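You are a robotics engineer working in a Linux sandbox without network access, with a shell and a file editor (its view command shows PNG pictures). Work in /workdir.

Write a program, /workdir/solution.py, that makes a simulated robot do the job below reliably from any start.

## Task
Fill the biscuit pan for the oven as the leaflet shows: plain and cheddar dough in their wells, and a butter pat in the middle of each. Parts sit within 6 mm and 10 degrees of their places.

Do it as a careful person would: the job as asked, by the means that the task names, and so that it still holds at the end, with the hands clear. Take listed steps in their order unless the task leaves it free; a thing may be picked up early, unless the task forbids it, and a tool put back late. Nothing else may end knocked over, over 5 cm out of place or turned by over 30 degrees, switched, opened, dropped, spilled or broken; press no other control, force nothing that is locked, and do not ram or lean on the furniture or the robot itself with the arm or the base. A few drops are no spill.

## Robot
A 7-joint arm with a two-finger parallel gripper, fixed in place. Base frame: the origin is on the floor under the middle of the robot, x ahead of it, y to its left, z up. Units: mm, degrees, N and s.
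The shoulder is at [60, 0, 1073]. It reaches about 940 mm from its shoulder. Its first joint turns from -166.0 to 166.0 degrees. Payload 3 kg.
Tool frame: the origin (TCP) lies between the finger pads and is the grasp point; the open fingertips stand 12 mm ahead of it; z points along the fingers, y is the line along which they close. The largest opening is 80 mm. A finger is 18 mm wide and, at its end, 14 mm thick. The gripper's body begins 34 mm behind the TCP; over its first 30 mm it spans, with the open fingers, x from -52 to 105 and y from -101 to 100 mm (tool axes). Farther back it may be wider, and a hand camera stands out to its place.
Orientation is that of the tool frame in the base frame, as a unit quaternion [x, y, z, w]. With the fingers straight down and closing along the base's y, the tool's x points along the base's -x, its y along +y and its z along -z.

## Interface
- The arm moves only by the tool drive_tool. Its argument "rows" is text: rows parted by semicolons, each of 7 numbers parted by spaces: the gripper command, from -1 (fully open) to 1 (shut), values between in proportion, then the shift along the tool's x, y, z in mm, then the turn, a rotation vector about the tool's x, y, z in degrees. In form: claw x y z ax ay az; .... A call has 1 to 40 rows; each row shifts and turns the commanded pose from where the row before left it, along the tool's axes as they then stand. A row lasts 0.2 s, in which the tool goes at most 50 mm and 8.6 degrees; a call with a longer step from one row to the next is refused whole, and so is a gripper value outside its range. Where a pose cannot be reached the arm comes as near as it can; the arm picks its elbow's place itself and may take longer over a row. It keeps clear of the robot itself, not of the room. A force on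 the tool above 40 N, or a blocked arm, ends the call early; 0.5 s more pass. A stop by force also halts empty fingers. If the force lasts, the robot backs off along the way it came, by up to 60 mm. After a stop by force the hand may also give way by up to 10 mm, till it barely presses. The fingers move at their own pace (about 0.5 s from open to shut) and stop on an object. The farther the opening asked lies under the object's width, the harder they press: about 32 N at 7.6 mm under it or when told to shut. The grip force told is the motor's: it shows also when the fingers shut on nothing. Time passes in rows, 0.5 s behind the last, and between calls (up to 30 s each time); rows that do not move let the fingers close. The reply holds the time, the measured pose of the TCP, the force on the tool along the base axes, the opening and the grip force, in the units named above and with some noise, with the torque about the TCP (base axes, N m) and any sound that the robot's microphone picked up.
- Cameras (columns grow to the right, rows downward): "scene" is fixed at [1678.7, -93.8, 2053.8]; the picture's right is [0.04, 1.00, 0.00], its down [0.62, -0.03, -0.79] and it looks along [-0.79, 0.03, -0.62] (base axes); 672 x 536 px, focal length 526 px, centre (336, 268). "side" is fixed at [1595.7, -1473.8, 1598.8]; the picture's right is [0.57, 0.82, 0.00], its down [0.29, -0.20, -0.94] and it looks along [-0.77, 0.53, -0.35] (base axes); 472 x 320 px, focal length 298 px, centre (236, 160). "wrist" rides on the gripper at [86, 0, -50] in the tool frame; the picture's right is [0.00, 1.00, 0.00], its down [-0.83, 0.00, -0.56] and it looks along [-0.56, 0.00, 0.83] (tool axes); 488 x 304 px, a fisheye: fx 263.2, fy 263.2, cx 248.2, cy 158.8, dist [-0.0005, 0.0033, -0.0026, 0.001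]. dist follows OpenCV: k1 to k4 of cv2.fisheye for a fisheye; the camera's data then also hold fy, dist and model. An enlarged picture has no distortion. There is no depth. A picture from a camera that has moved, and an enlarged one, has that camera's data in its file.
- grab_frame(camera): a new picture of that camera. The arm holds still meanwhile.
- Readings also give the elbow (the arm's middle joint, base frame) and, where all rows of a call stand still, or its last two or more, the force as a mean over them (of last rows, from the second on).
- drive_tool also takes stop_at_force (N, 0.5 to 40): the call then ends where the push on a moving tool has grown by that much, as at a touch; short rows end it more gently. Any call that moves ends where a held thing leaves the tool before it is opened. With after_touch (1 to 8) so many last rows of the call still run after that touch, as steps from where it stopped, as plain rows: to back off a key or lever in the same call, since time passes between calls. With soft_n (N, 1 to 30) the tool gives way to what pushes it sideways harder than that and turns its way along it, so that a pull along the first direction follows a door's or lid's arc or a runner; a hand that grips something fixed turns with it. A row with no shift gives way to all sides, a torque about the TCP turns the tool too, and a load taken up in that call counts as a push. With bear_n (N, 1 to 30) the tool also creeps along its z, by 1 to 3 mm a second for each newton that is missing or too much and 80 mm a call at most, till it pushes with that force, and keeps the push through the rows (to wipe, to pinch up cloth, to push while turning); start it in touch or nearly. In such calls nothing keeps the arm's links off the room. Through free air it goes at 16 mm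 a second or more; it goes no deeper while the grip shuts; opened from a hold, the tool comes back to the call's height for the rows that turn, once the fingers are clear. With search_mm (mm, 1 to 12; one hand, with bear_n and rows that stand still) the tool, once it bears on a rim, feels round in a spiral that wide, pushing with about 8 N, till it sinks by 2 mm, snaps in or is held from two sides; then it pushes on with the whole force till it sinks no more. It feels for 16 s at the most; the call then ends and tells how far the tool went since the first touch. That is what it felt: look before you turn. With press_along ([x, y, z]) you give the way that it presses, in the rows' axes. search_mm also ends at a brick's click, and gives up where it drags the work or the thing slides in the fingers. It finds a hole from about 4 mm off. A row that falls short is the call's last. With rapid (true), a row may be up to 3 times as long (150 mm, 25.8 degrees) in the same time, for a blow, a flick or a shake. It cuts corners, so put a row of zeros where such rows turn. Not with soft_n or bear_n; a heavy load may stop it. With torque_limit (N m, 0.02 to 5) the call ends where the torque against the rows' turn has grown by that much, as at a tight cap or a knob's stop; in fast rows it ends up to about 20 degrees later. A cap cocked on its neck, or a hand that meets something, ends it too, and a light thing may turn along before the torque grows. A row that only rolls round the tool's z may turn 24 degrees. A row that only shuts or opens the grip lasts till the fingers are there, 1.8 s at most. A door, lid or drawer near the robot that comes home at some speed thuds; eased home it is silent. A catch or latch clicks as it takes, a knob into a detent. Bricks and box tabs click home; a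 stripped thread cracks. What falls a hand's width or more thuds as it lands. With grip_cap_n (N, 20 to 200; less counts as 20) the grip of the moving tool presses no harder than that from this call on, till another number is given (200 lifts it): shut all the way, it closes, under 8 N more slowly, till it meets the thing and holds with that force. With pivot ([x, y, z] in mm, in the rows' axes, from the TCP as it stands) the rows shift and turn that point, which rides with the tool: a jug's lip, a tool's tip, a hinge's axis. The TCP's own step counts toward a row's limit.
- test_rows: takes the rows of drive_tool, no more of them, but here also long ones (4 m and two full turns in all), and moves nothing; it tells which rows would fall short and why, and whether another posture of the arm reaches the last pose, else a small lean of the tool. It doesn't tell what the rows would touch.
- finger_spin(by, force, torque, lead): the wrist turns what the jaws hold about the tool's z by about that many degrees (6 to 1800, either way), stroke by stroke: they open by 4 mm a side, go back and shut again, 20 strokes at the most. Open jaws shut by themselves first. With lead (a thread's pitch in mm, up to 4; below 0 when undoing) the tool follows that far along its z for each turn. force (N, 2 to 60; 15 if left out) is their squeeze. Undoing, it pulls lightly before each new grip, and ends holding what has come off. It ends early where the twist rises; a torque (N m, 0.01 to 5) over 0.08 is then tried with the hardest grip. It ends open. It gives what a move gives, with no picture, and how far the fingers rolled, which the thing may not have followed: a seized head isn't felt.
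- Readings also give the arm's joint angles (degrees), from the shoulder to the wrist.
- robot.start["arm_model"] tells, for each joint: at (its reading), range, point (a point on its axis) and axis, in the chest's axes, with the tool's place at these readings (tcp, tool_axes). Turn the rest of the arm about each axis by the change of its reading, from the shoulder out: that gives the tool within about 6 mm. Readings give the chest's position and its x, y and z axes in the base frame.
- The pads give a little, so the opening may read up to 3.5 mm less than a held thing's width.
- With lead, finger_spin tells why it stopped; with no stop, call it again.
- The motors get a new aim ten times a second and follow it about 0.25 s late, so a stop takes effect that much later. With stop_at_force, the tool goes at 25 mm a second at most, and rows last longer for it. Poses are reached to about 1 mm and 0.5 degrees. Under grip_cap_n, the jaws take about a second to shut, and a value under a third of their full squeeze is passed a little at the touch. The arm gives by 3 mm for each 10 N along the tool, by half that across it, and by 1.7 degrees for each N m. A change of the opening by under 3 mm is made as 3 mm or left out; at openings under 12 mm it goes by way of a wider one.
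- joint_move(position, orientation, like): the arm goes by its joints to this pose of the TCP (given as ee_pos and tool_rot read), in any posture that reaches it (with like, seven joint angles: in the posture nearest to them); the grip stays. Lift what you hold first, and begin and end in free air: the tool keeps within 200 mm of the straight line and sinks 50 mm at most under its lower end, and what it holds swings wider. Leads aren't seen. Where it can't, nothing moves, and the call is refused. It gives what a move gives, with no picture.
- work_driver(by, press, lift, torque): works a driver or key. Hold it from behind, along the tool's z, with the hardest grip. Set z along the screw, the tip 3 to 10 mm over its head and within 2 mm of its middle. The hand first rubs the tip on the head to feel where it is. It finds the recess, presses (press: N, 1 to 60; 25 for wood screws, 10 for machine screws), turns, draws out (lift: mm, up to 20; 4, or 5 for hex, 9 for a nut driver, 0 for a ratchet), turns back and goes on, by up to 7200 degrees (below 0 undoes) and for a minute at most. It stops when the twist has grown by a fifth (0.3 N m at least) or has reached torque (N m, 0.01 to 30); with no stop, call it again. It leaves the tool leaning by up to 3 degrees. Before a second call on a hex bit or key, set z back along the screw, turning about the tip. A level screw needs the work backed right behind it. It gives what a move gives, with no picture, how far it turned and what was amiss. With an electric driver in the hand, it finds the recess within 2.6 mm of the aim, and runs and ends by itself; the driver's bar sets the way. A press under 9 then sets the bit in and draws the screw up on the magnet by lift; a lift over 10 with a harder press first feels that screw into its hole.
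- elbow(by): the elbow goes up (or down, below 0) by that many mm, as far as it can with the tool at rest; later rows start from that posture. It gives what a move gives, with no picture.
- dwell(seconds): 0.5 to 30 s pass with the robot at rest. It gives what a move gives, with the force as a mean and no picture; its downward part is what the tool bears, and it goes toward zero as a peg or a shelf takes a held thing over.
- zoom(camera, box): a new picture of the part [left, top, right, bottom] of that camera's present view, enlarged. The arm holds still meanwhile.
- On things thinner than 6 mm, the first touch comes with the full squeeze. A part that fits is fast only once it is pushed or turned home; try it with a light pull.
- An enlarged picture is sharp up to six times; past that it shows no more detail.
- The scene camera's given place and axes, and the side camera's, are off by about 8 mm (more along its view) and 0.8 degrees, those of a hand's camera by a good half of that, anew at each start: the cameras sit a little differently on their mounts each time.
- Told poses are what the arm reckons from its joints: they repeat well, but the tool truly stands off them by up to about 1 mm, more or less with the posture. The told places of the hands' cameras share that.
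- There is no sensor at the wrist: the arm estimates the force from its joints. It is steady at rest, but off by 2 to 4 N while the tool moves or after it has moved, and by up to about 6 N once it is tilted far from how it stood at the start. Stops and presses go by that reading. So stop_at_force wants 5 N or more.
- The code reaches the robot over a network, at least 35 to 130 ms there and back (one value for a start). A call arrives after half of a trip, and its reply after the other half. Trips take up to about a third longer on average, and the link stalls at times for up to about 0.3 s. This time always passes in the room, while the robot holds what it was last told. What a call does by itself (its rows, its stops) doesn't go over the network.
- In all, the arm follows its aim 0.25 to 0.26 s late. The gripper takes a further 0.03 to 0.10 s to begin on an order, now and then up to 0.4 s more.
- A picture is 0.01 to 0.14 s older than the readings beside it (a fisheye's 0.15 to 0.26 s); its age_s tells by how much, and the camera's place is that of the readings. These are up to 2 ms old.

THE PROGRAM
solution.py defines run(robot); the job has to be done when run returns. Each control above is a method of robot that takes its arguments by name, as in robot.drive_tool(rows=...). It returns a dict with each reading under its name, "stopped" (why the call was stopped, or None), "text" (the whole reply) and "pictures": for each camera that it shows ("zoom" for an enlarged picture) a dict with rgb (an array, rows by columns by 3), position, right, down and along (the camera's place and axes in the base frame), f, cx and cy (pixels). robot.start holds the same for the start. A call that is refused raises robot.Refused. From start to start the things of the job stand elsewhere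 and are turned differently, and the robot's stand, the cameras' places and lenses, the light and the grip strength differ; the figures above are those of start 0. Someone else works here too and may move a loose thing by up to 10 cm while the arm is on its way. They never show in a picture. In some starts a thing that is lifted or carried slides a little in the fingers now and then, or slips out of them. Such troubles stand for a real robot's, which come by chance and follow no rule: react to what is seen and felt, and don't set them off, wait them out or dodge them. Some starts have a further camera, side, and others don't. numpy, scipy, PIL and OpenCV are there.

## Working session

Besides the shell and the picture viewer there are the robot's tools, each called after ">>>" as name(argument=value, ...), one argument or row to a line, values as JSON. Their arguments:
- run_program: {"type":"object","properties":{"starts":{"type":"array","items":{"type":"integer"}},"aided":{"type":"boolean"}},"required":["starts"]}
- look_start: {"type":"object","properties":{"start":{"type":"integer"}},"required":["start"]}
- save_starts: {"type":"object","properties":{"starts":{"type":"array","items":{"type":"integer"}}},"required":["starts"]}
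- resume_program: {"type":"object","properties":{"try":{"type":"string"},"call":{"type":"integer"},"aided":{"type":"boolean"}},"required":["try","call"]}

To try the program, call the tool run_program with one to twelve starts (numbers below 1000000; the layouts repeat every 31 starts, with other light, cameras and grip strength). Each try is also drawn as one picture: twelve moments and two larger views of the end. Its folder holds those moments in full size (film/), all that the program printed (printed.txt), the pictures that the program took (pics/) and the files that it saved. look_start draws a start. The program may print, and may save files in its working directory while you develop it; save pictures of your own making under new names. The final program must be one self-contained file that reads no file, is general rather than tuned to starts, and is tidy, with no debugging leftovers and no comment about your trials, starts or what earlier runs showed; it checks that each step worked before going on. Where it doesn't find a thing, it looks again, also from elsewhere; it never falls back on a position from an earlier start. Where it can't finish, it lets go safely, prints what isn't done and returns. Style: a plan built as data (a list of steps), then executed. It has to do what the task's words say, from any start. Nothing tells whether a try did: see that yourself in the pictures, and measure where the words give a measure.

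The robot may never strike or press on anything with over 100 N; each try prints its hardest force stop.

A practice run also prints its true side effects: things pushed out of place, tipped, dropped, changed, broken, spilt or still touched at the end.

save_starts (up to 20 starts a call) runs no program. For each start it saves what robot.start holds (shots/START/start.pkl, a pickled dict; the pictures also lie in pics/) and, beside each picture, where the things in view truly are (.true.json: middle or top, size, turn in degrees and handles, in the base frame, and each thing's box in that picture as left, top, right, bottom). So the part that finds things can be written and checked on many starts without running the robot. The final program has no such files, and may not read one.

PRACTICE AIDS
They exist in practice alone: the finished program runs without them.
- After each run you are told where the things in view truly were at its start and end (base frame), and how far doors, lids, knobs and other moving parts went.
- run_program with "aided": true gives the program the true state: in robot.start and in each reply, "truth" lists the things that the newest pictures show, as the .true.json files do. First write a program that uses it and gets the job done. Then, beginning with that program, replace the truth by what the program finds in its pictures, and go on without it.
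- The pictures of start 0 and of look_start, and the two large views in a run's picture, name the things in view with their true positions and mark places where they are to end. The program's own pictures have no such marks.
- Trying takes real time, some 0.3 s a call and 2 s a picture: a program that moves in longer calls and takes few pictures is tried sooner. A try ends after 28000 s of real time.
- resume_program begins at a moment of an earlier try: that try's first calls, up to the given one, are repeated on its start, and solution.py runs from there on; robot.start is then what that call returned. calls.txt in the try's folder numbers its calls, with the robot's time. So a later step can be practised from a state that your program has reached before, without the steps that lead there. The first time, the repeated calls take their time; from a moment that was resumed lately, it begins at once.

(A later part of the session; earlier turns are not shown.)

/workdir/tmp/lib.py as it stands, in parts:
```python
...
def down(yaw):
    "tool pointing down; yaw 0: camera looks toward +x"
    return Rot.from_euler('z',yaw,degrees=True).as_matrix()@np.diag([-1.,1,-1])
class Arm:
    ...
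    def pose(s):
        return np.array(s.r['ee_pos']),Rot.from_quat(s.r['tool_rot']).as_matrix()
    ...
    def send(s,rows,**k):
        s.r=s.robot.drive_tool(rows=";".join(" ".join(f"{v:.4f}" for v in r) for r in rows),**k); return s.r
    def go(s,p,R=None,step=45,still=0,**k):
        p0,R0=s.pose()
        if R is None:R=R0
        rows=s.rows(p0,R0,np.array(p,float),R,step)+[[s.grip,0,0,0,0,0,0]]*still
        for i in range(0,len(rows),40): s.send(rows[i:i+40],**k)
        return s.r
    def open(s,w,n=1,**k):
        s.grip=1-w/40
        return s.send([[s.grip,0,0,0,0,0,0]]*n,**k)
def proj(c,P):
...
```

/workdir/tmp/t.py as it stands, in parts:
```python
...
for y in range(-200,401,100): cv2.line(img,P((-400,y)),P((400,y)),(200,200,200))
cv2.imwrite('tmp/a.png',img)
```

>>> run_program(
  starts=[0,1,9],
  aided=true,
)

```text
start 0: the program ran to its end; ended at 156 s after 169 calls; force stops 0; side effects: none; picture: runs/007_start0/film.png
truly, at the start (base frame, mm): cast iron biscuit pan middle [470.0, 405.0, 748.0], turned 0.0 degrees; plain dough round middle [654.0, 262.0, 762.0], turned 87.0 degrees; butter pat middle [330.0, 363.0, 746.0], turned -176.0 degrees; plain dough round middle [724.0, 379.0, 762.0], turned -130.0 degrees; butter pat middle [267.0, 461.0, 753.0], turned 1.0 degrees; cheddar dough round middle [729.0, 258.0, 762.0], turned -12.0 degrees; butter pat middle [323.0, 488.0, 753.0], turned -1.0 degrees; plain dough round middle [724.0, 464.0, 762.0], turned -30.0 degrees; butter pat middle [267.0, 515.0, 753.0], turned 2.0 degrees; cheddar dough round middle [623.0, 346.0, 762.0], turned -175.0 degrees; butter pat middle [323.0, 542.0, 753.0], turned -3.0 degrees; plain dough round middle [639.0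, 431.0, 762.0], turned -172.0 degrees; butter pat middle [267.0, 569.0, 753.0], turned 3.0 degrees; cheddar dough round middle [655.0, 555.0, 760.0], turned 105.0 degrees; butter pat middle [323.0, 596.0, 753.0], turned -4.0 degrees; butter slab middle [295.0, 515.0, 743.0], turned 0.0 degrees
truly, at the end (base frame, mm): cast iron biscuit pan middle [470.0, 405.0, 748.0], turned 0.0 degrees; plain dough round middle [654.0, 262.0, 762.0], turned 87.0 degrees; butter pat middle [330.0, 363.0, 746.0], turned -176.0 degrees; plain dough round middle [724.0, 379.0, 762.0], turned -130.0 degrees; butter pat middle [267.0, 461.0, 753.0], turned 1.0 degrees; cheddar dough round middle [729.0, 258.0, 762.0], turned -12.0 degrees; butter pat middle [323.0, 488.0, 753.0], turned -1.0 degrees; plain dough round middle [724.0, 464.0, 762.0], turned -30.0 degrees; butter pat middle [267.0, 515.0, 753.0], turned 2.0 degrees; cheddar dough round middle [623.0, 346.0, 762.0], turned -175.0 degrees; butter pat middle [323.0, 542.0, 753.0], turned -3.0 degrees; plain dough round middle [639.0, 431.0, 762.0], turned -172.0 degrees; butter pat middle [267.0, 569.0, 753.0], turned 3.0 degrees; cheddar dough round middle [655.0, 555.0, 760.0], turned 105.0 degrees; butter pat middle [323.0, 596.0, 753.0], turned -4.0 degrees; butter slab middle [295.0, 515.0, 743.0], turned 0.0 degrees
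63.1>52.0:52.0 63.1>52.2:52.0 63.1>52.4:52.0 63.1>52.6:53.0 63.1>52.8:53.0 63.1>53.0:53.0 63.1>53.2:53.0 63.1>53.4:53.0 63.1>53.6:54.1 63.1>53.8:54.1 63.1>54.0:54.1 63.1>54.2:54.1 63.1>54.4:54.1 63.1>54.6:55.1 63.1>54.8:55.1 63.1>55.0:55.1 63.1>55.2:55.1 63.1>55.4:55.1 63.1>55.6:55.9 63.1>55.8:55.9 63.1>56.0:55.9 63.1>56.2:55.9 63.1>56.4:55.9 63.1>56.6:57.0 63.1>56.8:57.0 63.1>57.0:57.0
66.0>52.0:52.0 66.0>52.2:52.0 66.0>52.4:52.0 66.0>52.6:53.0 66.0>52.8:53.0 66.0>53.0:53.0 66.0>53.2:53.0 66.0>53.4:53.0 66.0>53.6:54.1 66.0>53.8:54.1 66.0>54.0:54.1 66.0>54.2:54.1 66.0>54.4:54.1 66.0>54.6:55.1 66.0>54.8:55.1 66.0>55.0:55.1 66.0>55.2:55.1 66.0>55.4:55.1 66.0>55.6:55.9 66.0>55.8:55.9 66.0>56.0:55.9 66.0>56.2:55.9 66.0>56.4:55.9 66.0>56.6:57.0 66.0>56.8:57.0 66.0>57.0:57.0
50.0>55.0:55.1 50.0>55.2:55.1 50.0>55.4:55.1 50.0>55.6:55.9 50.0>55.8:55.9 50.0>56.0:55.9 50.0>56.2:55.9 50.0>56.4:55.9 50.0>56.6:57.0 50.0>56.8:57.0 50.0>57.0:57.0 50.0>57.2:57.0 50.0>57.4:57.0 50.0>57.6:58.0 50.0>57.8:58.0 50.0>58.0:58.0
58.0>52.0:52.0 58.0>52.2:52.0 58.0>52.4:52.0 58.0>52.6:53.0 58.0>52.8:53.0 58.0>53.0:53.0 58.0>53.2:53.0 58.0>53.4:53.0 58.0>53.6:54.1 58.0>53.8:54.1 58.0>54.0:54.1

start 1: the program ran to its end; ended at 159 s after 169 calls; force stops 0; side effects: none; picture: runs/007_start1/film.png
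truly, at the start (base frame, mm): cast iron biscuit pan middle [470.0, 354.0, 748.0], turned 0.0 degrees; plain dough round middle [736.0, 188.0, 762.0], turned -86.0 degrees; butter pat middle [316.0, 318.0, 746.0], turned -12.0 degrees; plain dough round middle [719.0, 343.0, 762.0], turned -127.0 degrees; butter pat middle [267.0, 411.0, 753.0], turned 1.0 degrees; cheddar dough round middle [621.0, 181.0, 762.0], turned -176.0 degrees; butter pat middle [323.0, 438.0, 753.0], turned -1.0 degrees; plain dough round middle [714.0, 428.0, 762.0], turned -27.0 degrees; butter pat middle [267.0, 465.0, 753.0], turned 2.0 degrees; cheddar dough round middle [624.0, 274.0, 762.0], turned 83.0 degrees; butter pat middle [323.0, 492.0, 753.0], turned -3.0 degrees; plain dough round middle [633.0, 380.0, 762.0], turned 73.0 degrees; butter pat middle [207.0, 518.0, 746.0], turned -63.0 degrees; cheddar dough round middle [632.0, 505.0, 762.0], turned -86.0 degrees; butter pat middle [323.0, 546.0, 753.0], turned -4.0 degrees
truly, at the end (base frame, mm): cast iron biscuit pan middle [470.0, 354.0, 748.0], turned 0.0 degrees; plain dough round middle [736.0, 188.0, 762.0], turned -86.0 degrees; butter pat middle [316.0, 318.0, 746.0], turned -12.0 degrees; plain dough round middle [719.0, 343.0, 762.0], turned -127.0 degrees; butter pat middle [267.0, 411.0, 753.0], turned 1.0 degrees; cheddar dough round middle [621.0, 181.0, 762.0], turned -176.0 degrees; butter pat middle [323.0, 438.0, 753.0], turned -1.0 degrees; plain dough round middle [714.0, 428.0, 762.0], turned -27.0 degrees; butter pat middle [267.0, 465.0, 753.0], turned 2.0 degrees; cheddar dough round middle [624.0, 274.0, 762.0], turned 83.0 degrees; butter pat middle [323.0, 492.0, 753.0], turned -3.0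 degrees; plain dough round middle [633.0, 380.0, 762.0], turned 73.0 degrees; butter pat middle [207.0, 518.0, 746.0], turned -63.0 degrees; cheddar dough round middle [632.0, 505.0, 762.0], turned -86.0 degrees; butter pat middle [323.0, 546.0, 753.0], turned -4.0 degrees
62.9>52.0:52.1 62.9>52.2:52.1 62.9>52.4:52.1 62.9>52.6:52.9 62.9>52.8:52.9 62.9>53.0:52.9 62.9>53.2:52.9 62.9>53.4:52.9 62.9>53.6:54.0 62.9>53.8:54.0 62.9>54.0:54.0 62.9>54.2:54.0 62.9>54.4:54.0 62.9>54.6:55.1 62.9>54.8:55.1 62.9>55.0:55.1 62.9>55.2:55.1 62.9>55.4:55.1 62.9>55.6:55.9 62.9>55.8:55.9 62.9>56.0:55.9 62.9>56.2:55.9 62.9>56.4:55.9 62.9>56.6:57.0 62.9>56.8:57.0 62.9>57.0:57.0
65.9>52.0:52.1 65.9>52.2:52.1 65.9>52.4:52.1 65.9>52.6:52.9 65.9>52.8:52.9 65.9>53.0:52.9 65.9>53.2:52.9 65.9>53.4:52.9 65.9>53.6:54.0 65.9>53.8:54.0 65.9>54.0:54.0 65.9>54.2:54.0 65.9>54.4:54.0 65.9>54.6:55.1 65.9>54.8:55.1 65.9>55.0:55.1 65.9>55.2:55.1 65.9>55.4:55.1 65.9>55.6:55.9 65.9>55.8:55.9 65.9>56.0:55.9 65.9>56.2:55.9 65.9>56.4:55.9 65.9>56.6:57.0 65.9>56.8:57.0 65.9>57.0:57.0
50.0>55.0:55.1 50.0>55.2:55.1 50.0>55.4:55.1 50.0>55.6:55.9 50.0>55.8:55.9 50.0>56.0:55.9 50.0>56.2:55.9 50.0>56.4:55.9 50.0>56.6:57.0 50.0>56.8:57.0 50.0>57.0:57.0 50.0>57.2:57.0 50.0>57.4:57.0 50.0>57.6:58.1 50.0>57.8:58.1 50.0>58.0:58.1
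58.1>52.0:52.1 58.1>52.2:52.1 58.1>52.4:52.1 58.1>52.6:52.9 58.1>52.8:52.9 58.1>53.0:52.9 58.1>53.2:52.9 58.1>53.4:52.9 58.1>53.6:54.0 58.1>53.8:54.0 58.1>54.0:54.0

start 9: the program ran to its end; ended at 154 s after 169 calls; force stops 0; side effects: none; picture: runs/007_start9/film.png
truly, at the start (base frame, mm): cast iron biscuit pan middle [470.0, 355.0, 748.0], turned 0.0 degrees; plain dough round middle [565.0, 128.0, 754.0], turned -41.0 degrees; butter pat middle [296.0, 320.0, 746.0], turned -90.0 degrees; plain dough round middle [727.0, 326.0, 762.0], turned -128.0 degrees; butter pat middle [282.0, 407.0, 753.0], turned -116.0 degrees; cheddar dough round middle [729.0, 184.0, 762.0], turned 86.0 degrees; butter pat middle [323.0, 438.0, 753.0], turned -1.0 degrees; plain dough round middle [735.0, 417.0, 762.0], turned 168.0 degrees; butter pat middle [275.0, 474.0, 753.0], turned 103.0 degrees; cheddar dough round middle [634.0, 256.0, 762.0], turned -90.0 degrees; butter pat middle [323.0, 492.0, 753.0], turned -3.0 degrees; plain dough round middle [636.0, 394.0, 762.0], turned 3.0 degrees; butter pat middle [203.0, 506.0, 746.0], turned -66.0 degrees; cheddar dough round middle [644.0, 479.0, 762.0], turned 163.0 degrees; butter pat middle [323.0, 546.0, 753.0], turned -4.0 degrees; butter slab middle [295.0, 465.0, 743.0], turned 0.0 degrees
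truly, at the end (base frame, mm): cast iron biscuit pan middle [470.0, 355.0, 748.0], turned 0.0 degrees; plain dough round middle [565.0, 128.0, 754.0], turned -41.0 degrees; butter pat middle [296.0, 320.0, 746.0], turned -90.0 degrees; plain dough round middle [727.0, 326.0, 762.0], turned -128.0 degrees; butter pat middle [282.0, 407.0, 753.0], turned -116.0 degrees; cheddar dough round middle [729.0, 184.0, 762.0], turned 86.0 degrees; butter pat middle [323.0, 438.0, 753.0], turned -1.0 degrees; plain dough round middle [735.0, 417.0, 762.0], turned 168.0 degrees; butter pat middle [275.0, 474.0, 753.0], turned 103.0 degrees; cheddar dough round middle [634.0, 256.0, 762.0], turned -90.0 degrees; butter pat middle [323.0, 492.0, 753.0], turned -3.0 degrees; plain dough round middle [636.0, 394.0, 762.0], turned 3.0 degrees; butter pat middle [203.0, 506.0, 746.0], turned -66.0 degrees; cheddar dough round middle [644.0, 479.0, 762.0], turned 163.0 degrees; butter pat middle [323.0, 546.0, 753.0], turned -4.0 degrees; butter slab middle [295.0, 465.0, 743.0], turned 0.0 degrees
63.2>52.0:51.9 63.2>52.2:51.9 63.2>52.4:51.9 63.2>52.6:53.0 63.2>52.8:53.0 63.2>53.0:53.0 63.2>53.2:53.0 63.2>53.4:53.0 63.2>53.6:53.8 63.2>53.8:53.8 63.2>54.0:53.8 63.2>54.2:53.8 63.2>54.4:53.8 63.2>54.6:55.0 63.2>54.8:55.0 63.2>55.0:55.0 63.2>55.2:55.0 63.2>55.4:55.0 63.2>55.6:56.2 63.2>55.8:56.2 63.2>56.0:56.2 63.2>56.2:56.2 63.2>56.4:56.2 63.2>56.6:56.9 63.2>56.8:56.9 63.2>57.0:56.9
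65.9>52.0:51.9 65.9>52.2:51.9 65.9>52.4:51.9 65.9>52.6:53.0 65.9>52.8:53.0 65.9>53.0:53.0 65.9>53.2:53.0 65.9>53.4:53.0 65.9>53.6:53.8 65.9>53.8:53.8 65.9>54.0:53.8 65.9>54.2:53.8 65.9>54.4:53.8 65.9>54.6:55.0 65.9>54.8:55.0 65.9>55.0:55.0 65.9>55.2:55.0 65.9>55.4:55.0 65.9>55.6:56.2 65.9>55.8:56.2 65.9>56.0:56.2 65.9>56.2:56.2 65.9>56.4:56.2 65.9>56.6:56.9 65.9>56.8:56.9 65.9>57.0:56.9
49.9>55.0:55.0 49.9>55.2:55.0 49.9>55.4:55.0 49.9>55.6:56.2 49.9>55.8:56.2 49.9>56.0:56.2 49.9>56.2:56.2 49.9>56.4:56.2 49.9>56.6:56.9 49.9>56.8:56.9 49.9>57.0:56.9 49.9>57.2:56.9 49.9>57.4:56.9 49.9>57.6:58.1 49.9>57.8:58.1 49.9>58.0:58.1
58.1>52.0:51.9 58.1>52.2:51.9 58.1>52.4:51.9 58.1>52.6:53.0 58.1>52.8:53.0 58.1>53.0:53.0 58.1>53.2:53.0 58.1>53.4:53.0 58.1>53.6:53.8 58.1>53.8:53.8 58.1>54.0:53.8
```

```bash
cd /workdir; cat tmp/lib.py > solution.py; cat >> solution.py <<'E'
def run(robot):
    a=Arm(robot)
    T=robot.start['truth']
    sc=robot.start['pictures']['scene']
    P=np.array([520,150,1130.])
    a.grip=1-54/40
    v=sc['position']-P; v/=np.linalg.norm(v)
    side=np.cross([0,0,1],v); side/=np.linalg.norm(side); up=np.cross(v,side)
    a.go(P,down(0))
    for name,(X,Y,Z) in dict(fromx=(-v,np.cross(-up,-v),-up),fromy=(np.cross(v,-up),v,-up)).items():
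        R=np.array([X,Y,Z]).T
        a.go(P,R,still=3); print(name,a.r['text'])
        p,R=a.pose()
        u=proj(sc,p-R[:,2]*70)
        r=robot.zoom(camera='scene',box=[int(u[0]-62),int(u[1]-50),int(u[0]+62),int(u[1]+50)])
        pickle.dump((p,R,r['pictures']['zoom']),open(name+'.pkl','wb'))
    a.go(P,down(0))
    a.go([500,400,1000],down(90),still=1);a.go([500,400,950],down(200),still=1)
    p0,R0=a.pose()
    az=42.; d=np.array([np.cos(np.radians(az)),np.sin(np.radians(az)),0]); t=np.array([-d[1],d[0],0])
    for lean in (0,10,20,25,30,35,40,45,50):
        R=Rot.from_rotvec(-t*lean,degrees=True).as_matrix()@down(az+180)
        p1=np.array([60,0,770])+d*750
        p=np.array([60,0,770])+d*920
        rows=a.rows(p0,R0,p1,R,step=5000,turn=500)+a.rows(p1,R,p,R,step=5000,turn=500)
        r=robot.test_rows(rows=";".join(" ".join(f"{v:.3f}" for v in r) for r in rows)); print(lean,r['text'])
    pan=[t for t in T if 'pan' in t['name']][0]
    c=np.array(pan['centre'])-[0,44.5,0]
    a.grip=-1
    for yaw in (180,90,0):
        R=down(yaw)
        a.go(c+[0,0,230]+R[:,0]*20,R,still=3)
        r=robot.zoom(camera='wrist',box=[124,0,372,248])
        pickle.dump((a.pose(),r['pictures']['zoom']),open(f'pan{yaw}.pkl','wb'))
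    for box in ([124,250,372,304],[124,180,372,428],[0,0,488,304]):
        try:
            r=robot.zoom(camera='wrist',box=box); print({k:v for k,v in r['pictures']['zoom'].items() if k in('f','cx','cy')},r['text'])
        except robot.Refused as e: print(e)
E
```

```text
(no output)
```

>>> run_program(
  starts=[0],
  aided=true,
)

```text
start 0: the program ran to its end; ended at 28 s after 26 calls; force stops 0; side effects: none; picture: runs/008_start0/film.png
truly, at the start (base frame, mm): cast iron biscuit pan middle [470.0, 405.0, 748.0], turned 0.0 degrees; plain dough round middle [654.0, 262.0, 762.0], turned 87.0 degrees; butter pat middle [330.0, 363.0, 746.0], turned -176.0 degrees; plain dough round middle [724.0, 379.0, 762.0], turned -130.0 degrees; butter pat middle [267.0, 461.0, 753.0], turned 1.0 degrees; cheddar dough round middle [729.0, 258.0, 762.0], turned -12.0 degrees; butter pat middle [323.0, 488.0, 753.0], turned -1.0 degrees; plain dough round middle [724.0, 464.0, 762.0], turned -30.0 degrees; butter pat middle [267.0, 515.0, 753.0], turned 2.0 degrees; cheddar dough round middle [623.0, 346.0, 762.0], turned -175.0 degrees; butter pat middle [323.0, 542.0, 753.0], turned -3.0 degrees; plain dough round middle [639.0, 431.0, 762.0], turned -172.0 degrees; butter pat middle [267.0, 569.0, 753.0], turned 3.0 degrees; cheddar dough round middle [655.0, 555.0, 760.0], turned 105.0 degrees; butter pat middle [323.0, 596.0, 753.0], turned -4.0 degrees; butter slab middle [295.0, 515.0, 743.0], turned 0.0 degrees
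truly, at the end (base frame, mm): cast iron biscuit pan middle [470.0, 405.0, 748.0], turned 0.0 degrees; plain dough round middle [654.0, 262.0, 762.0], turned 87.0 degrees; butter pat middle [330.0, 363.0, 746.0], turned -176.0 degrees; plain dough round middle [724.0, 379.0, 762.0], turned -130.0 degrees; butter pat middle [267.0, 461.0, 753.0], turned 1.0 degrees; cheddar dough round middle [729.0, 258.0, 762.0], turned -12.0 degrees; butter pat middle [323.0, 488.0, 753.0], turned -1.0 degrees; plain dough round middle [724.0, 464.0, 762.0], turned -30.0 degrees; butter pat middle [267.0, 515.0, 753.0], turned 2.0 degrees; cheddar dough round middle [623.0, 346.0, 762.0], turned -175.0 degrees; butter pat middle [323.0, 542.0, 753.0], turned -3.0 degrees; plain dough round middle [639.0, 431.0, 762.0], turned -172.0 degrees; butter pat middle [267.0, 569.0, 753.0], turned 3.0 degrees; cheddar dough round middle [655.0, 555.0, 760.0], turned 105.0 degrees; butter pat middle [323.0, 596.0, 753.0], turned -4.0 degrees; butter slab middle [295.0, 515.0, 743.0], turned 0.0 degrees
fromx t: 4.9
ee_pos: [520.1, 150.8, 1130.1]
tool_rot: [0.097, 0.941, -0.034, 0.324]
force: [-0.4, -1.4, 0.5]
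mean force: [-0.39, -1.2, 0.71]
torque: [0.12, 0.06, 0.01]
width: 54.1
grasp_force: 0.1
joint angles: [38.8, -27.1, -16.5, 145.7, -49.5, 37.2, 68.1]
elbow: [17.0, -64.2, 1390.1]
joints allow a turn about the tool's z of: [130.0, -290.0]
chest position: [0.1, 0.1, 1073.1]
chest axes: [[1.0, 0.0, 0.0], [0.0, 1.0, 0.0], [0.0, 0.0, 1.0]]
fromy t: 8.5
ee_pos: [520.0, 149.6, 1130.2]
tool_rot: [0.733, 0.597, 0.205, 0.252]
force: [0.5, -3.1, 0.3]
mean force: [0.47, -3.01, 0.34]
torque: [0.12, 0.14, 0.1]
width: 54.1
grasp_force: 0.0
joint angles: [-21.3, -35.3, 42.0, 149.3, 6.7, 25.3, 118.4]
elbow: [-43.9, 100.0, 1366.2]
joints allow a turn about the tool's z of: [40.0, -360.0]
chest position: [0.1, 0.1, 1073.1]
chest axes: [[1.0, 0.0, 0.0], [0.0, 1.0, 0.0], [0.0, 0.0, 1.0]]
0 would fall short: row 2 (row 2: the arm is stretched; short by 118.0 mm and 0.0 degrees; no clear posture reaches the last pose from here)
10 would fall short: row 2 (row 2: the arm is stretched; short by 88.0 mm and 0.0 degrees; no clear posture reaches the last pose from here)
20 would fall short: row 2 (row 2: the arm is stretched; short by 61.0 mm and 0.0 degrees; no clear posture reaches the last pose from here)
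25 would fall short: row 2 (row 2: the arm is stretched; short by 51.0 mm and 0.0 degrees; no clear posture reaches the last pose from here)
30 would fall short: row 2 (row 2: the arm is stretched; short by 41.0 mm and 0.0 degrees; no clear posture reaches the last pose from here)
35 would fall short: row 2 (row 2: the arm is stretched; short by 35.0 mm and 0.0 degrees; no clear posture reaches the last pose from here)
40 would fall short: row 2 (row 2: the arm is stretched; short by 29.0 mm and 0.0 degrees; no clear posture reaches the last pose from here)
45 would fall short: row 2 (row 2: the arm is stretched; short by 28.0 mm and 0.0 degrees; no clear posture reaches the last pose from here)
50 would fall short: row 2 (row 2: the arm is stretched; short by 27.0 mm and 0.0 degrees; no clear posture reaches the last pose from here)
{'f': 424.0, 'cx': 244.2, 'cy': 24.3} 1.61 times; it has an f, cx and cy of its own
428 is not a number from 0 to 304
{'f': 146.5, 'cx': 253.1, 'cy': 253.8} 0.56 times; it has an f, cx and cy of its own
```

```bash
cd /workdir; ls runs/008_start0 runs/008_start0/pics; cat > tmp/g.py <<'E'
import sys; sys.path.insert(0,'tmp')
from lib import *
import glob
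out=[]
for n,ax in (('fromx',1),('fromy',0)):
    p,R,c=pickle.load(open(glob.glob(f'runs/008_start0/**/{n}.pkl',recursive=True)[0],'rb'))
    u,v=np.meshgrid(np.arange(-130,130,.3),np.arange(-180,30,.3))
    P=p+u[...,None]*R[:,ax]+v[...,None]*R[:,2]
    m=proj(c,P).astype(np.float32)
    im=cv2.remap(c['rgb'],m[...,0],m[...,1],cv2.INTER_CUBIC)[...,::-1].copy()
    for x in range(-120,121,20):
        cv2.line(im,(int((x+130)/.3),0),(int((x+130)/.3),700),(0,255,0) if x else (0,0,255),1); cv2.putText(im,str(x),(int((x+130)/.3),12),0,.4,(255,0,0))
    for z in range(-160,21,20):
        cv2.line(im,(0,int((z+180)/.3)),(900,int((z+180)/.3)),(0,255,0) if z else (0,0,255),1); cv2.putText(im,str(z),(0,int((z+180)/.3)),0,.4,(255,0,0))
    out.append(im)
cv2.imwrite('tmp/a.png',np.hstack(out))
f=sorted(glob.glob('runs/008_start0/pics/*_zoom.png'))[2:]
g=[cv2.imread(x) for x in f]; g+=[g[0]*0]*(6-len(g))
cv2.imwrite('tmp/b.png',np.vstack([np.hstack(g[:3]),np.hstack(g[3:6])]))
E
python3 tmp/g.py
```

```text
runs/008_start0:
calls.txt
film
film.png
fromx.pkl
fromy.pkl
pan0.pkl
pan180.pkl
pan90.pkl
pics
printed.txt
solution.py

runs/008_start0/pics:
000_scene.json
000_scene.png
000_side.json
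000_side.png
000_wrist.json
000_wrist.png
003_zoom.json
003_zoom.png
006_zoom.json
006_zoom.png
022_zoom.json
022_zoom.png
024_zoom.json
024_zoom.png
027_zoom.json
027_zoom.png
028_zoom.json
028_zoom.png
029_zoom.json
029_zoom.png
```

View /workdir/tmp/a.png

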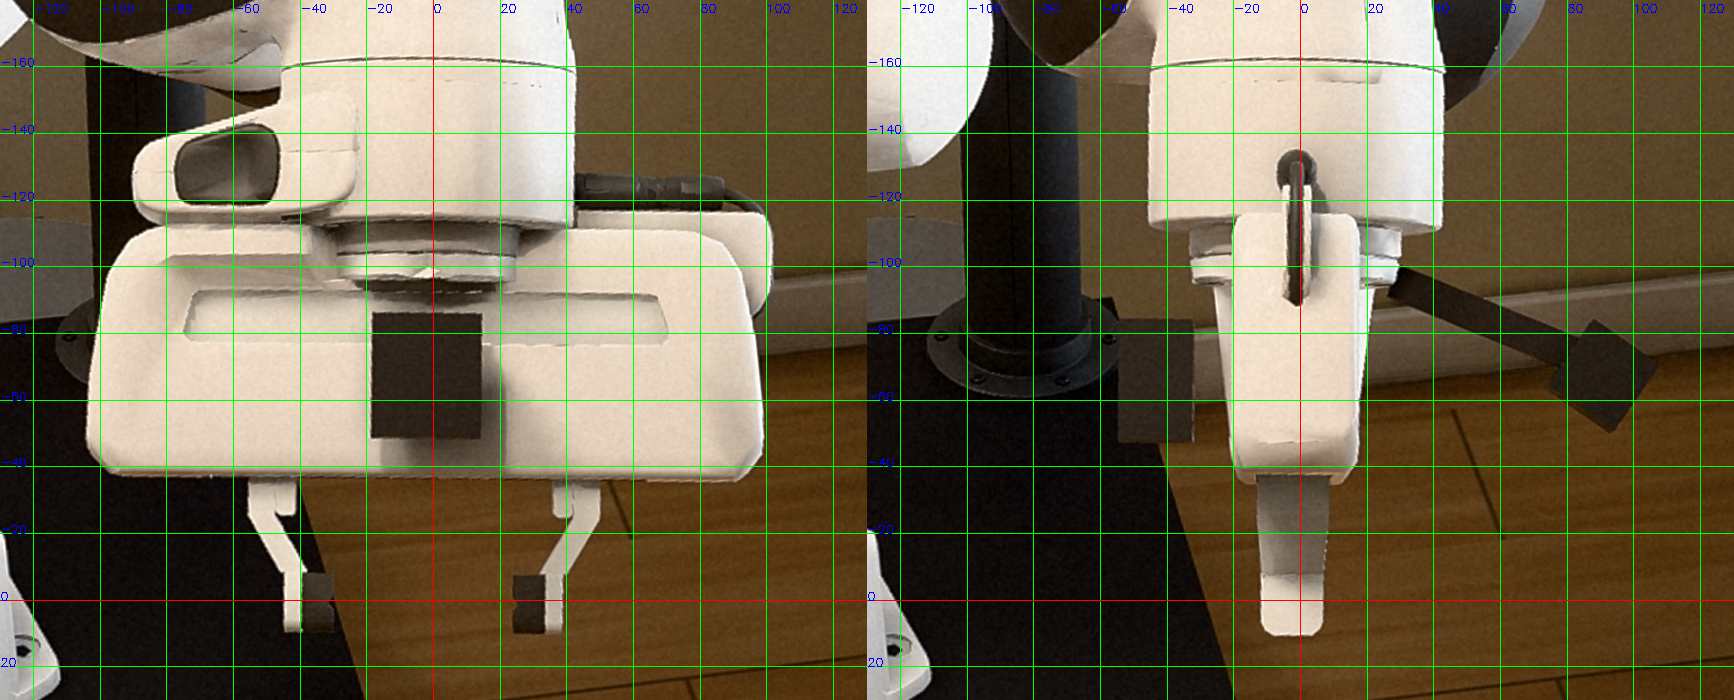

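View /workdir/tmp/b.png

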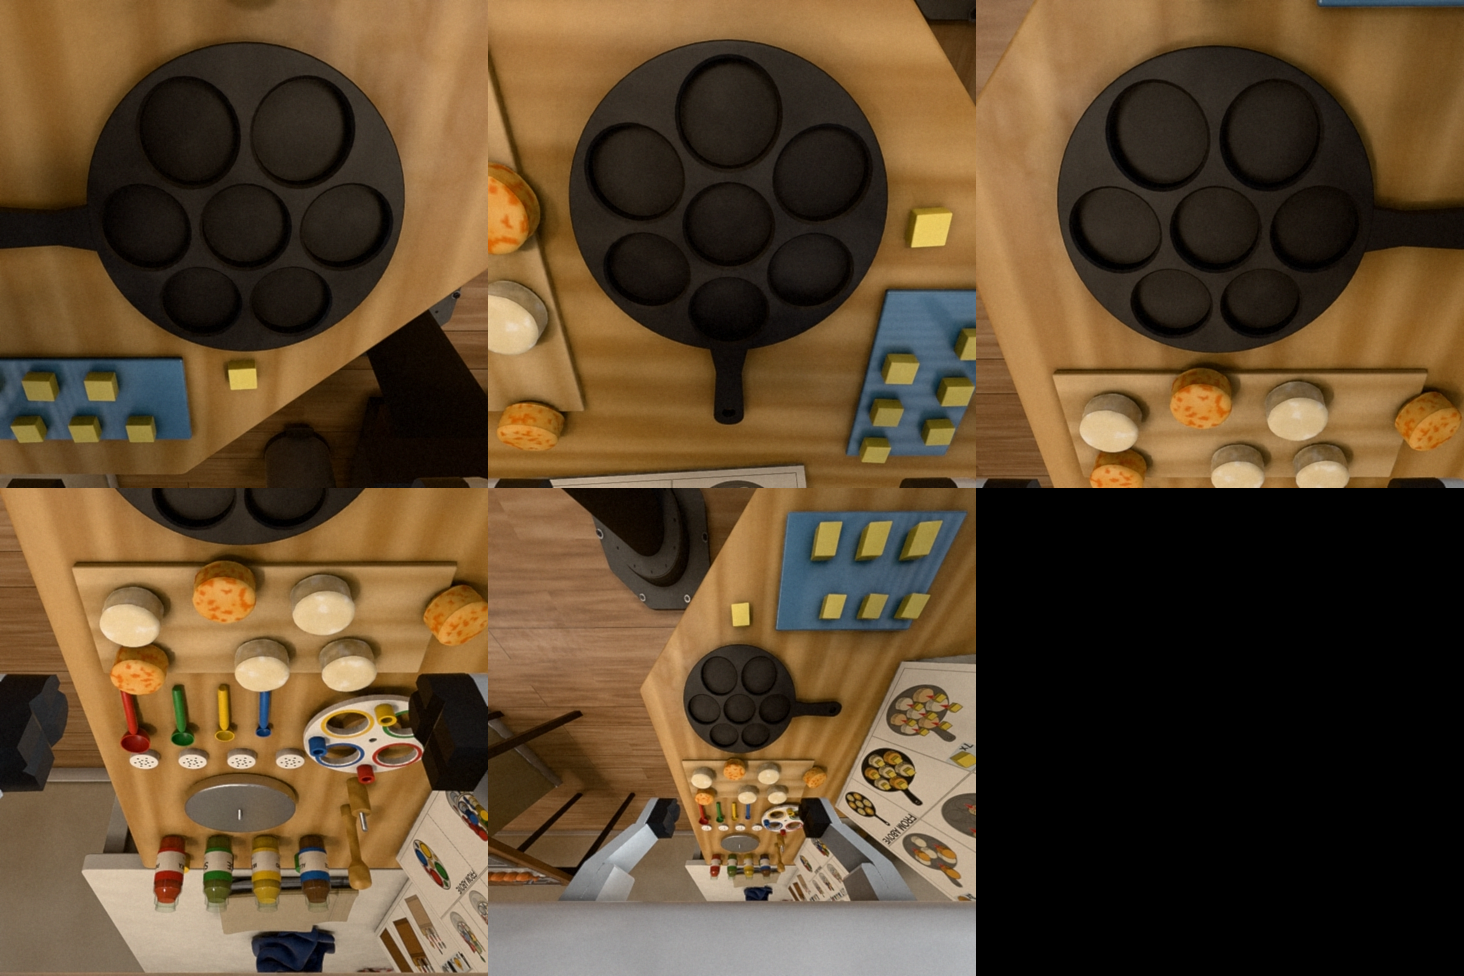

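```bash
cd /workdir; python3 -c "import torch" ; python3 -c "import sklearn"; python3 -c "import matplotlib"; python3 -c "import numba"; cat > tmp/g.py <<'E'
import sys; sys.path.insert(0,'tmp')
from lib import *
out=[]
for n in (0,90):
    (p,R),c=pickle.load(open(f'runs/008_start0/pan{n}.pkl','rb'))
    s=.3
    u,v=np.meshgrid(np.arange(-130,130,s),np.arange(210,-120,-s))
    P=np.stack([470+u,360.5+v,757+0*u],-1)
    m=proj(c,P).astype(np.float32)
    im=cv2.remap(c['rgb'],m[...,0],m[...,1],cv2.INTER_CUBIC)[...,::-1].copy()
    im=(255*np.clip(im/110.,0,1)**.8).astype(np.uint8)
    for x in range(-120,121,20):
        cv2.line(im,(int((x+130)/s),0),(int((x+130)/s),2000),(0,160,0) if x else (0,0,255),1); cv2.putText(im,str(x),(int((x+130)/s),12),0,.4,(255,0,0))
    for z in range(-120,201,20):
        cv2.line(im,(0,int((210-z)/s)),(900,int((210-z)/s)),(0,160,0) if z else (0,0,255),1); cv2.putText(im,str(z),(0,int((210-z)/s)),0,.4,(255,0,0))
    out.append(im)
cv2.imwrite('tmp/a.png',np.hstack(out))
E
python3 tmp/g.py
```

```text
Traceback (most recent call last):
  File "<string>", line 1, in <module>
    import torch
ModuleNotFoundError: No module named 'torch'
Traceback (most recent call last):
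  File "<string>", line 1, in <module>
    import sklearn
ModuleNotFoundError: No module named 'sklearn'
Traceback (most recent call last):
  File "<string>", line 1, in <module>
    import matplotlib
ModuleNotFoundError: No module named 'matplotlib'
Traceback (most recent call last):
  File "<string>", line 1, in <module>
    import numba
ModuleNotFoundError: No module named 'numba'
```

View /workdir/tmp/a.png

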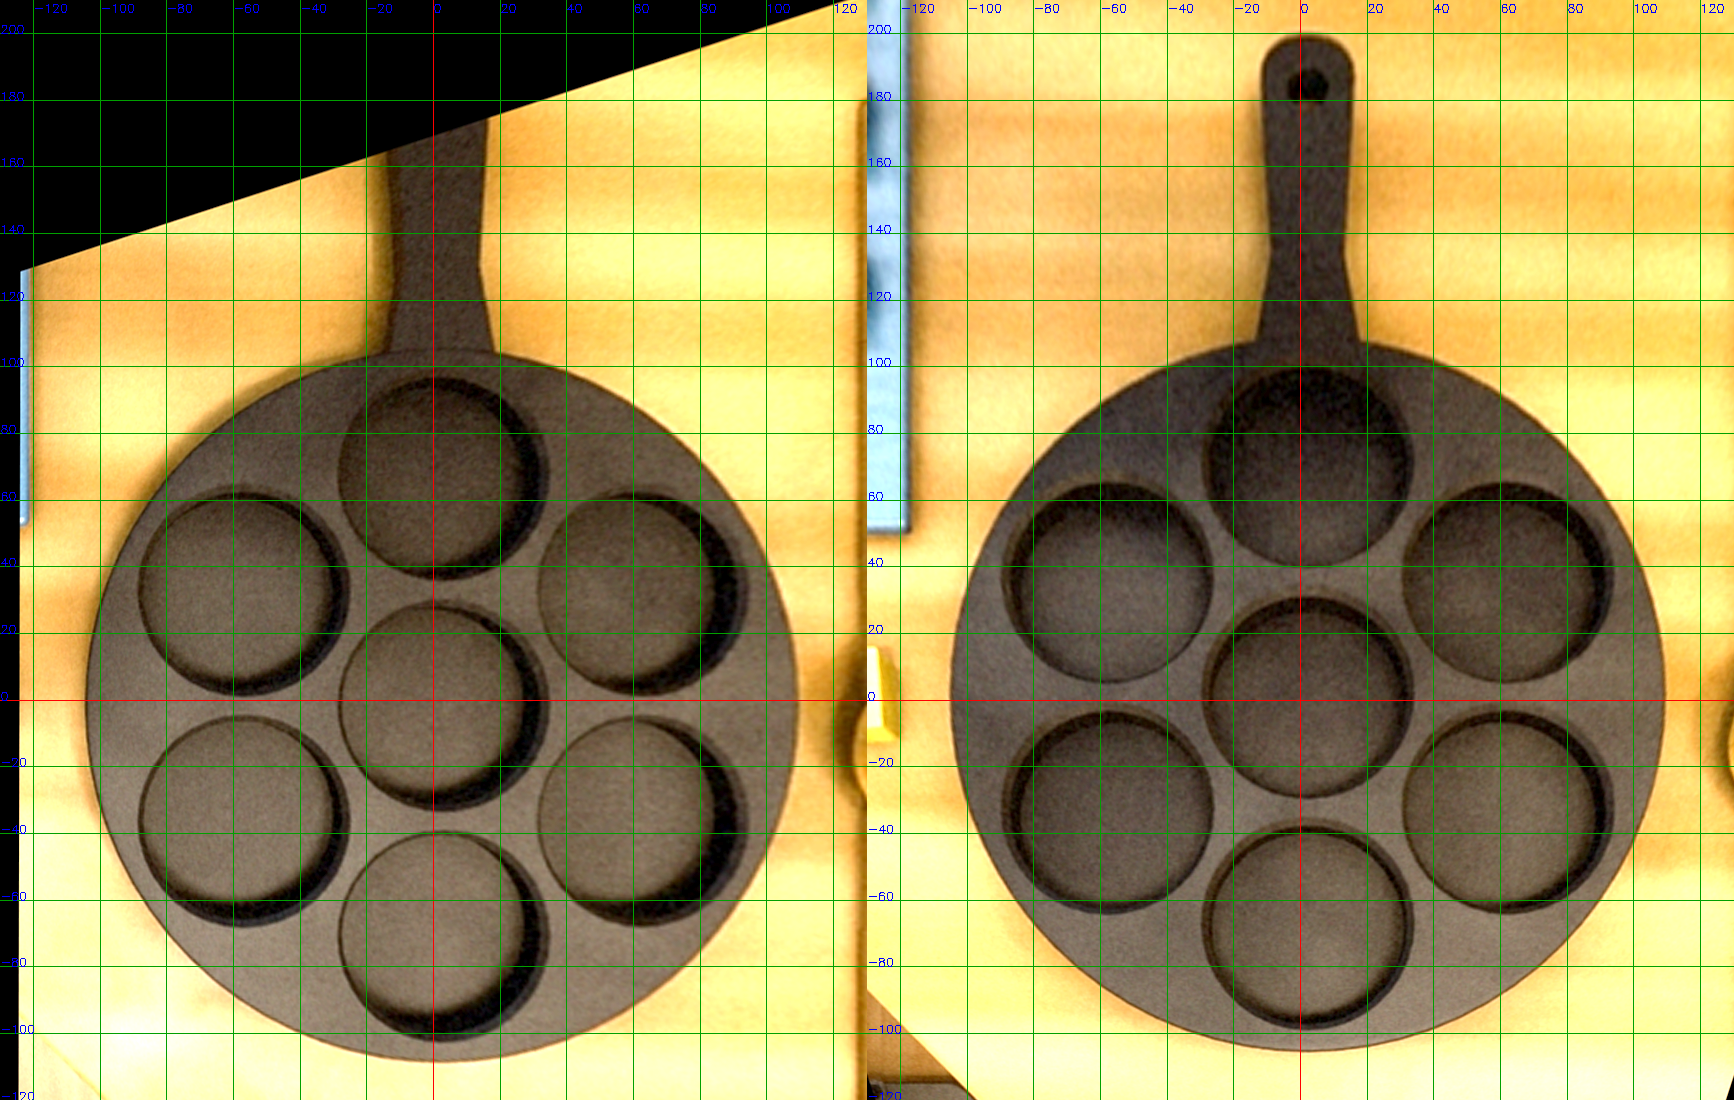

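```bash
cd /workdir; cat >> tmp/lib.py <<'E'
def ladder(a,w0,log=True):
    w=w0; tr=[]
    for i in range(8):
        o=a.r['width']
        rows=[]
        if i: rows.append([1-(o+3)/40,0,0,0,0,0,0]); w=o-1
        a.grip=1-w/40
        a.send(rows+[[a.grip,0,0,0,0,0,0]]*2)
        tr.append((a.r['width'],a.r['grasp_force']))
        if a.r['grasp_force']>=1.8: break
    if log: print('   ladder',tr)
def near(r,name,c):
    T=[t for t in r['truth'] if name in t['name']]
    t=min(T,key=lambda t:np.linalg.norm(np.array(t['centre'])-c))
    return t['centre'],t['tilt'],t['yaw']
E
cat tmp/lib.py > solution.py; cat >> solution.py <<'E'
def run(robot):
    a=Arm(robot)
    T=robot.start['truth']
    pan=[t for t in T if 'pan' in t['name']][0]
    pc=np.array(pan['centre'])-[0,44.5,0]
    D=[t for t in T if 'dough' in t['name']]
    def iso(t): return min(np.hypot(*(np.array(t['centre'])-u['centre'])[:2]) for u in D if u is not t)
    t=max([t for t in D if t['tilt']==0 and np.hypot(t['centre'][0]-60,t['centre'][1])<760],key=iso)
    def move(c,to,w,name,dz,yaw=0):
        a.grip=1-(w+10)/40
        a.go([*c[:2],900],down(yaw),still=1); a.go(c+[0,0,30],down(yaw),still=1);a.go(c+[0,0,dz],down(yaw),step=10,still=1)
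        ladder(a,w+1)
        a.go([*c[:2],max(815,to[2]+dz)],down(yaw),step=20); a.go([*to[:2],max(815,to[2]+dz)],down(yaw),still=1); a.go(to+[0,0,dz],down(yaw),step=10,still=2)
        print('   before release',a.r['ee_pos'],a.r['width'],a.r['grasp_force'],a.r['force'])
        a.open(w+10,3); print('   ',[x for x in a.r['text'].split('\n') if 'heard' in x])
        a.go([*to[:2],900],down(yaw))
        res=near(robot.grab_frame(camera='scene'),name,to); print(name,to,'->',res)
        return np.array(res[0])
    c=move(np.array(t['centre']),np.array([*pc[:2],764]),54,'dough',12)
    if 'crash' in a.r['text']: return
    B=[t for t in T if 'butter pat' in t['name']]
    b=np.array(B[0]['centre'])
    for h in (2,10,20,40,70):
        b=move(b,c+[0,0,14+6.5+h],24,'butter pat',9)
    b=move(b,np.array(B[0]['centre'])+[0,0,1],24,'butter pat',9)
    for h in (10,20,30,45,60,90):
        c2=move(c,np.array([*pc[:2],760+h]),54,'dough',12)
        if np.linalg.norm(c2[:2]-pc[:2])>40: break
        c=c2
E
```

```text
(no output)
```

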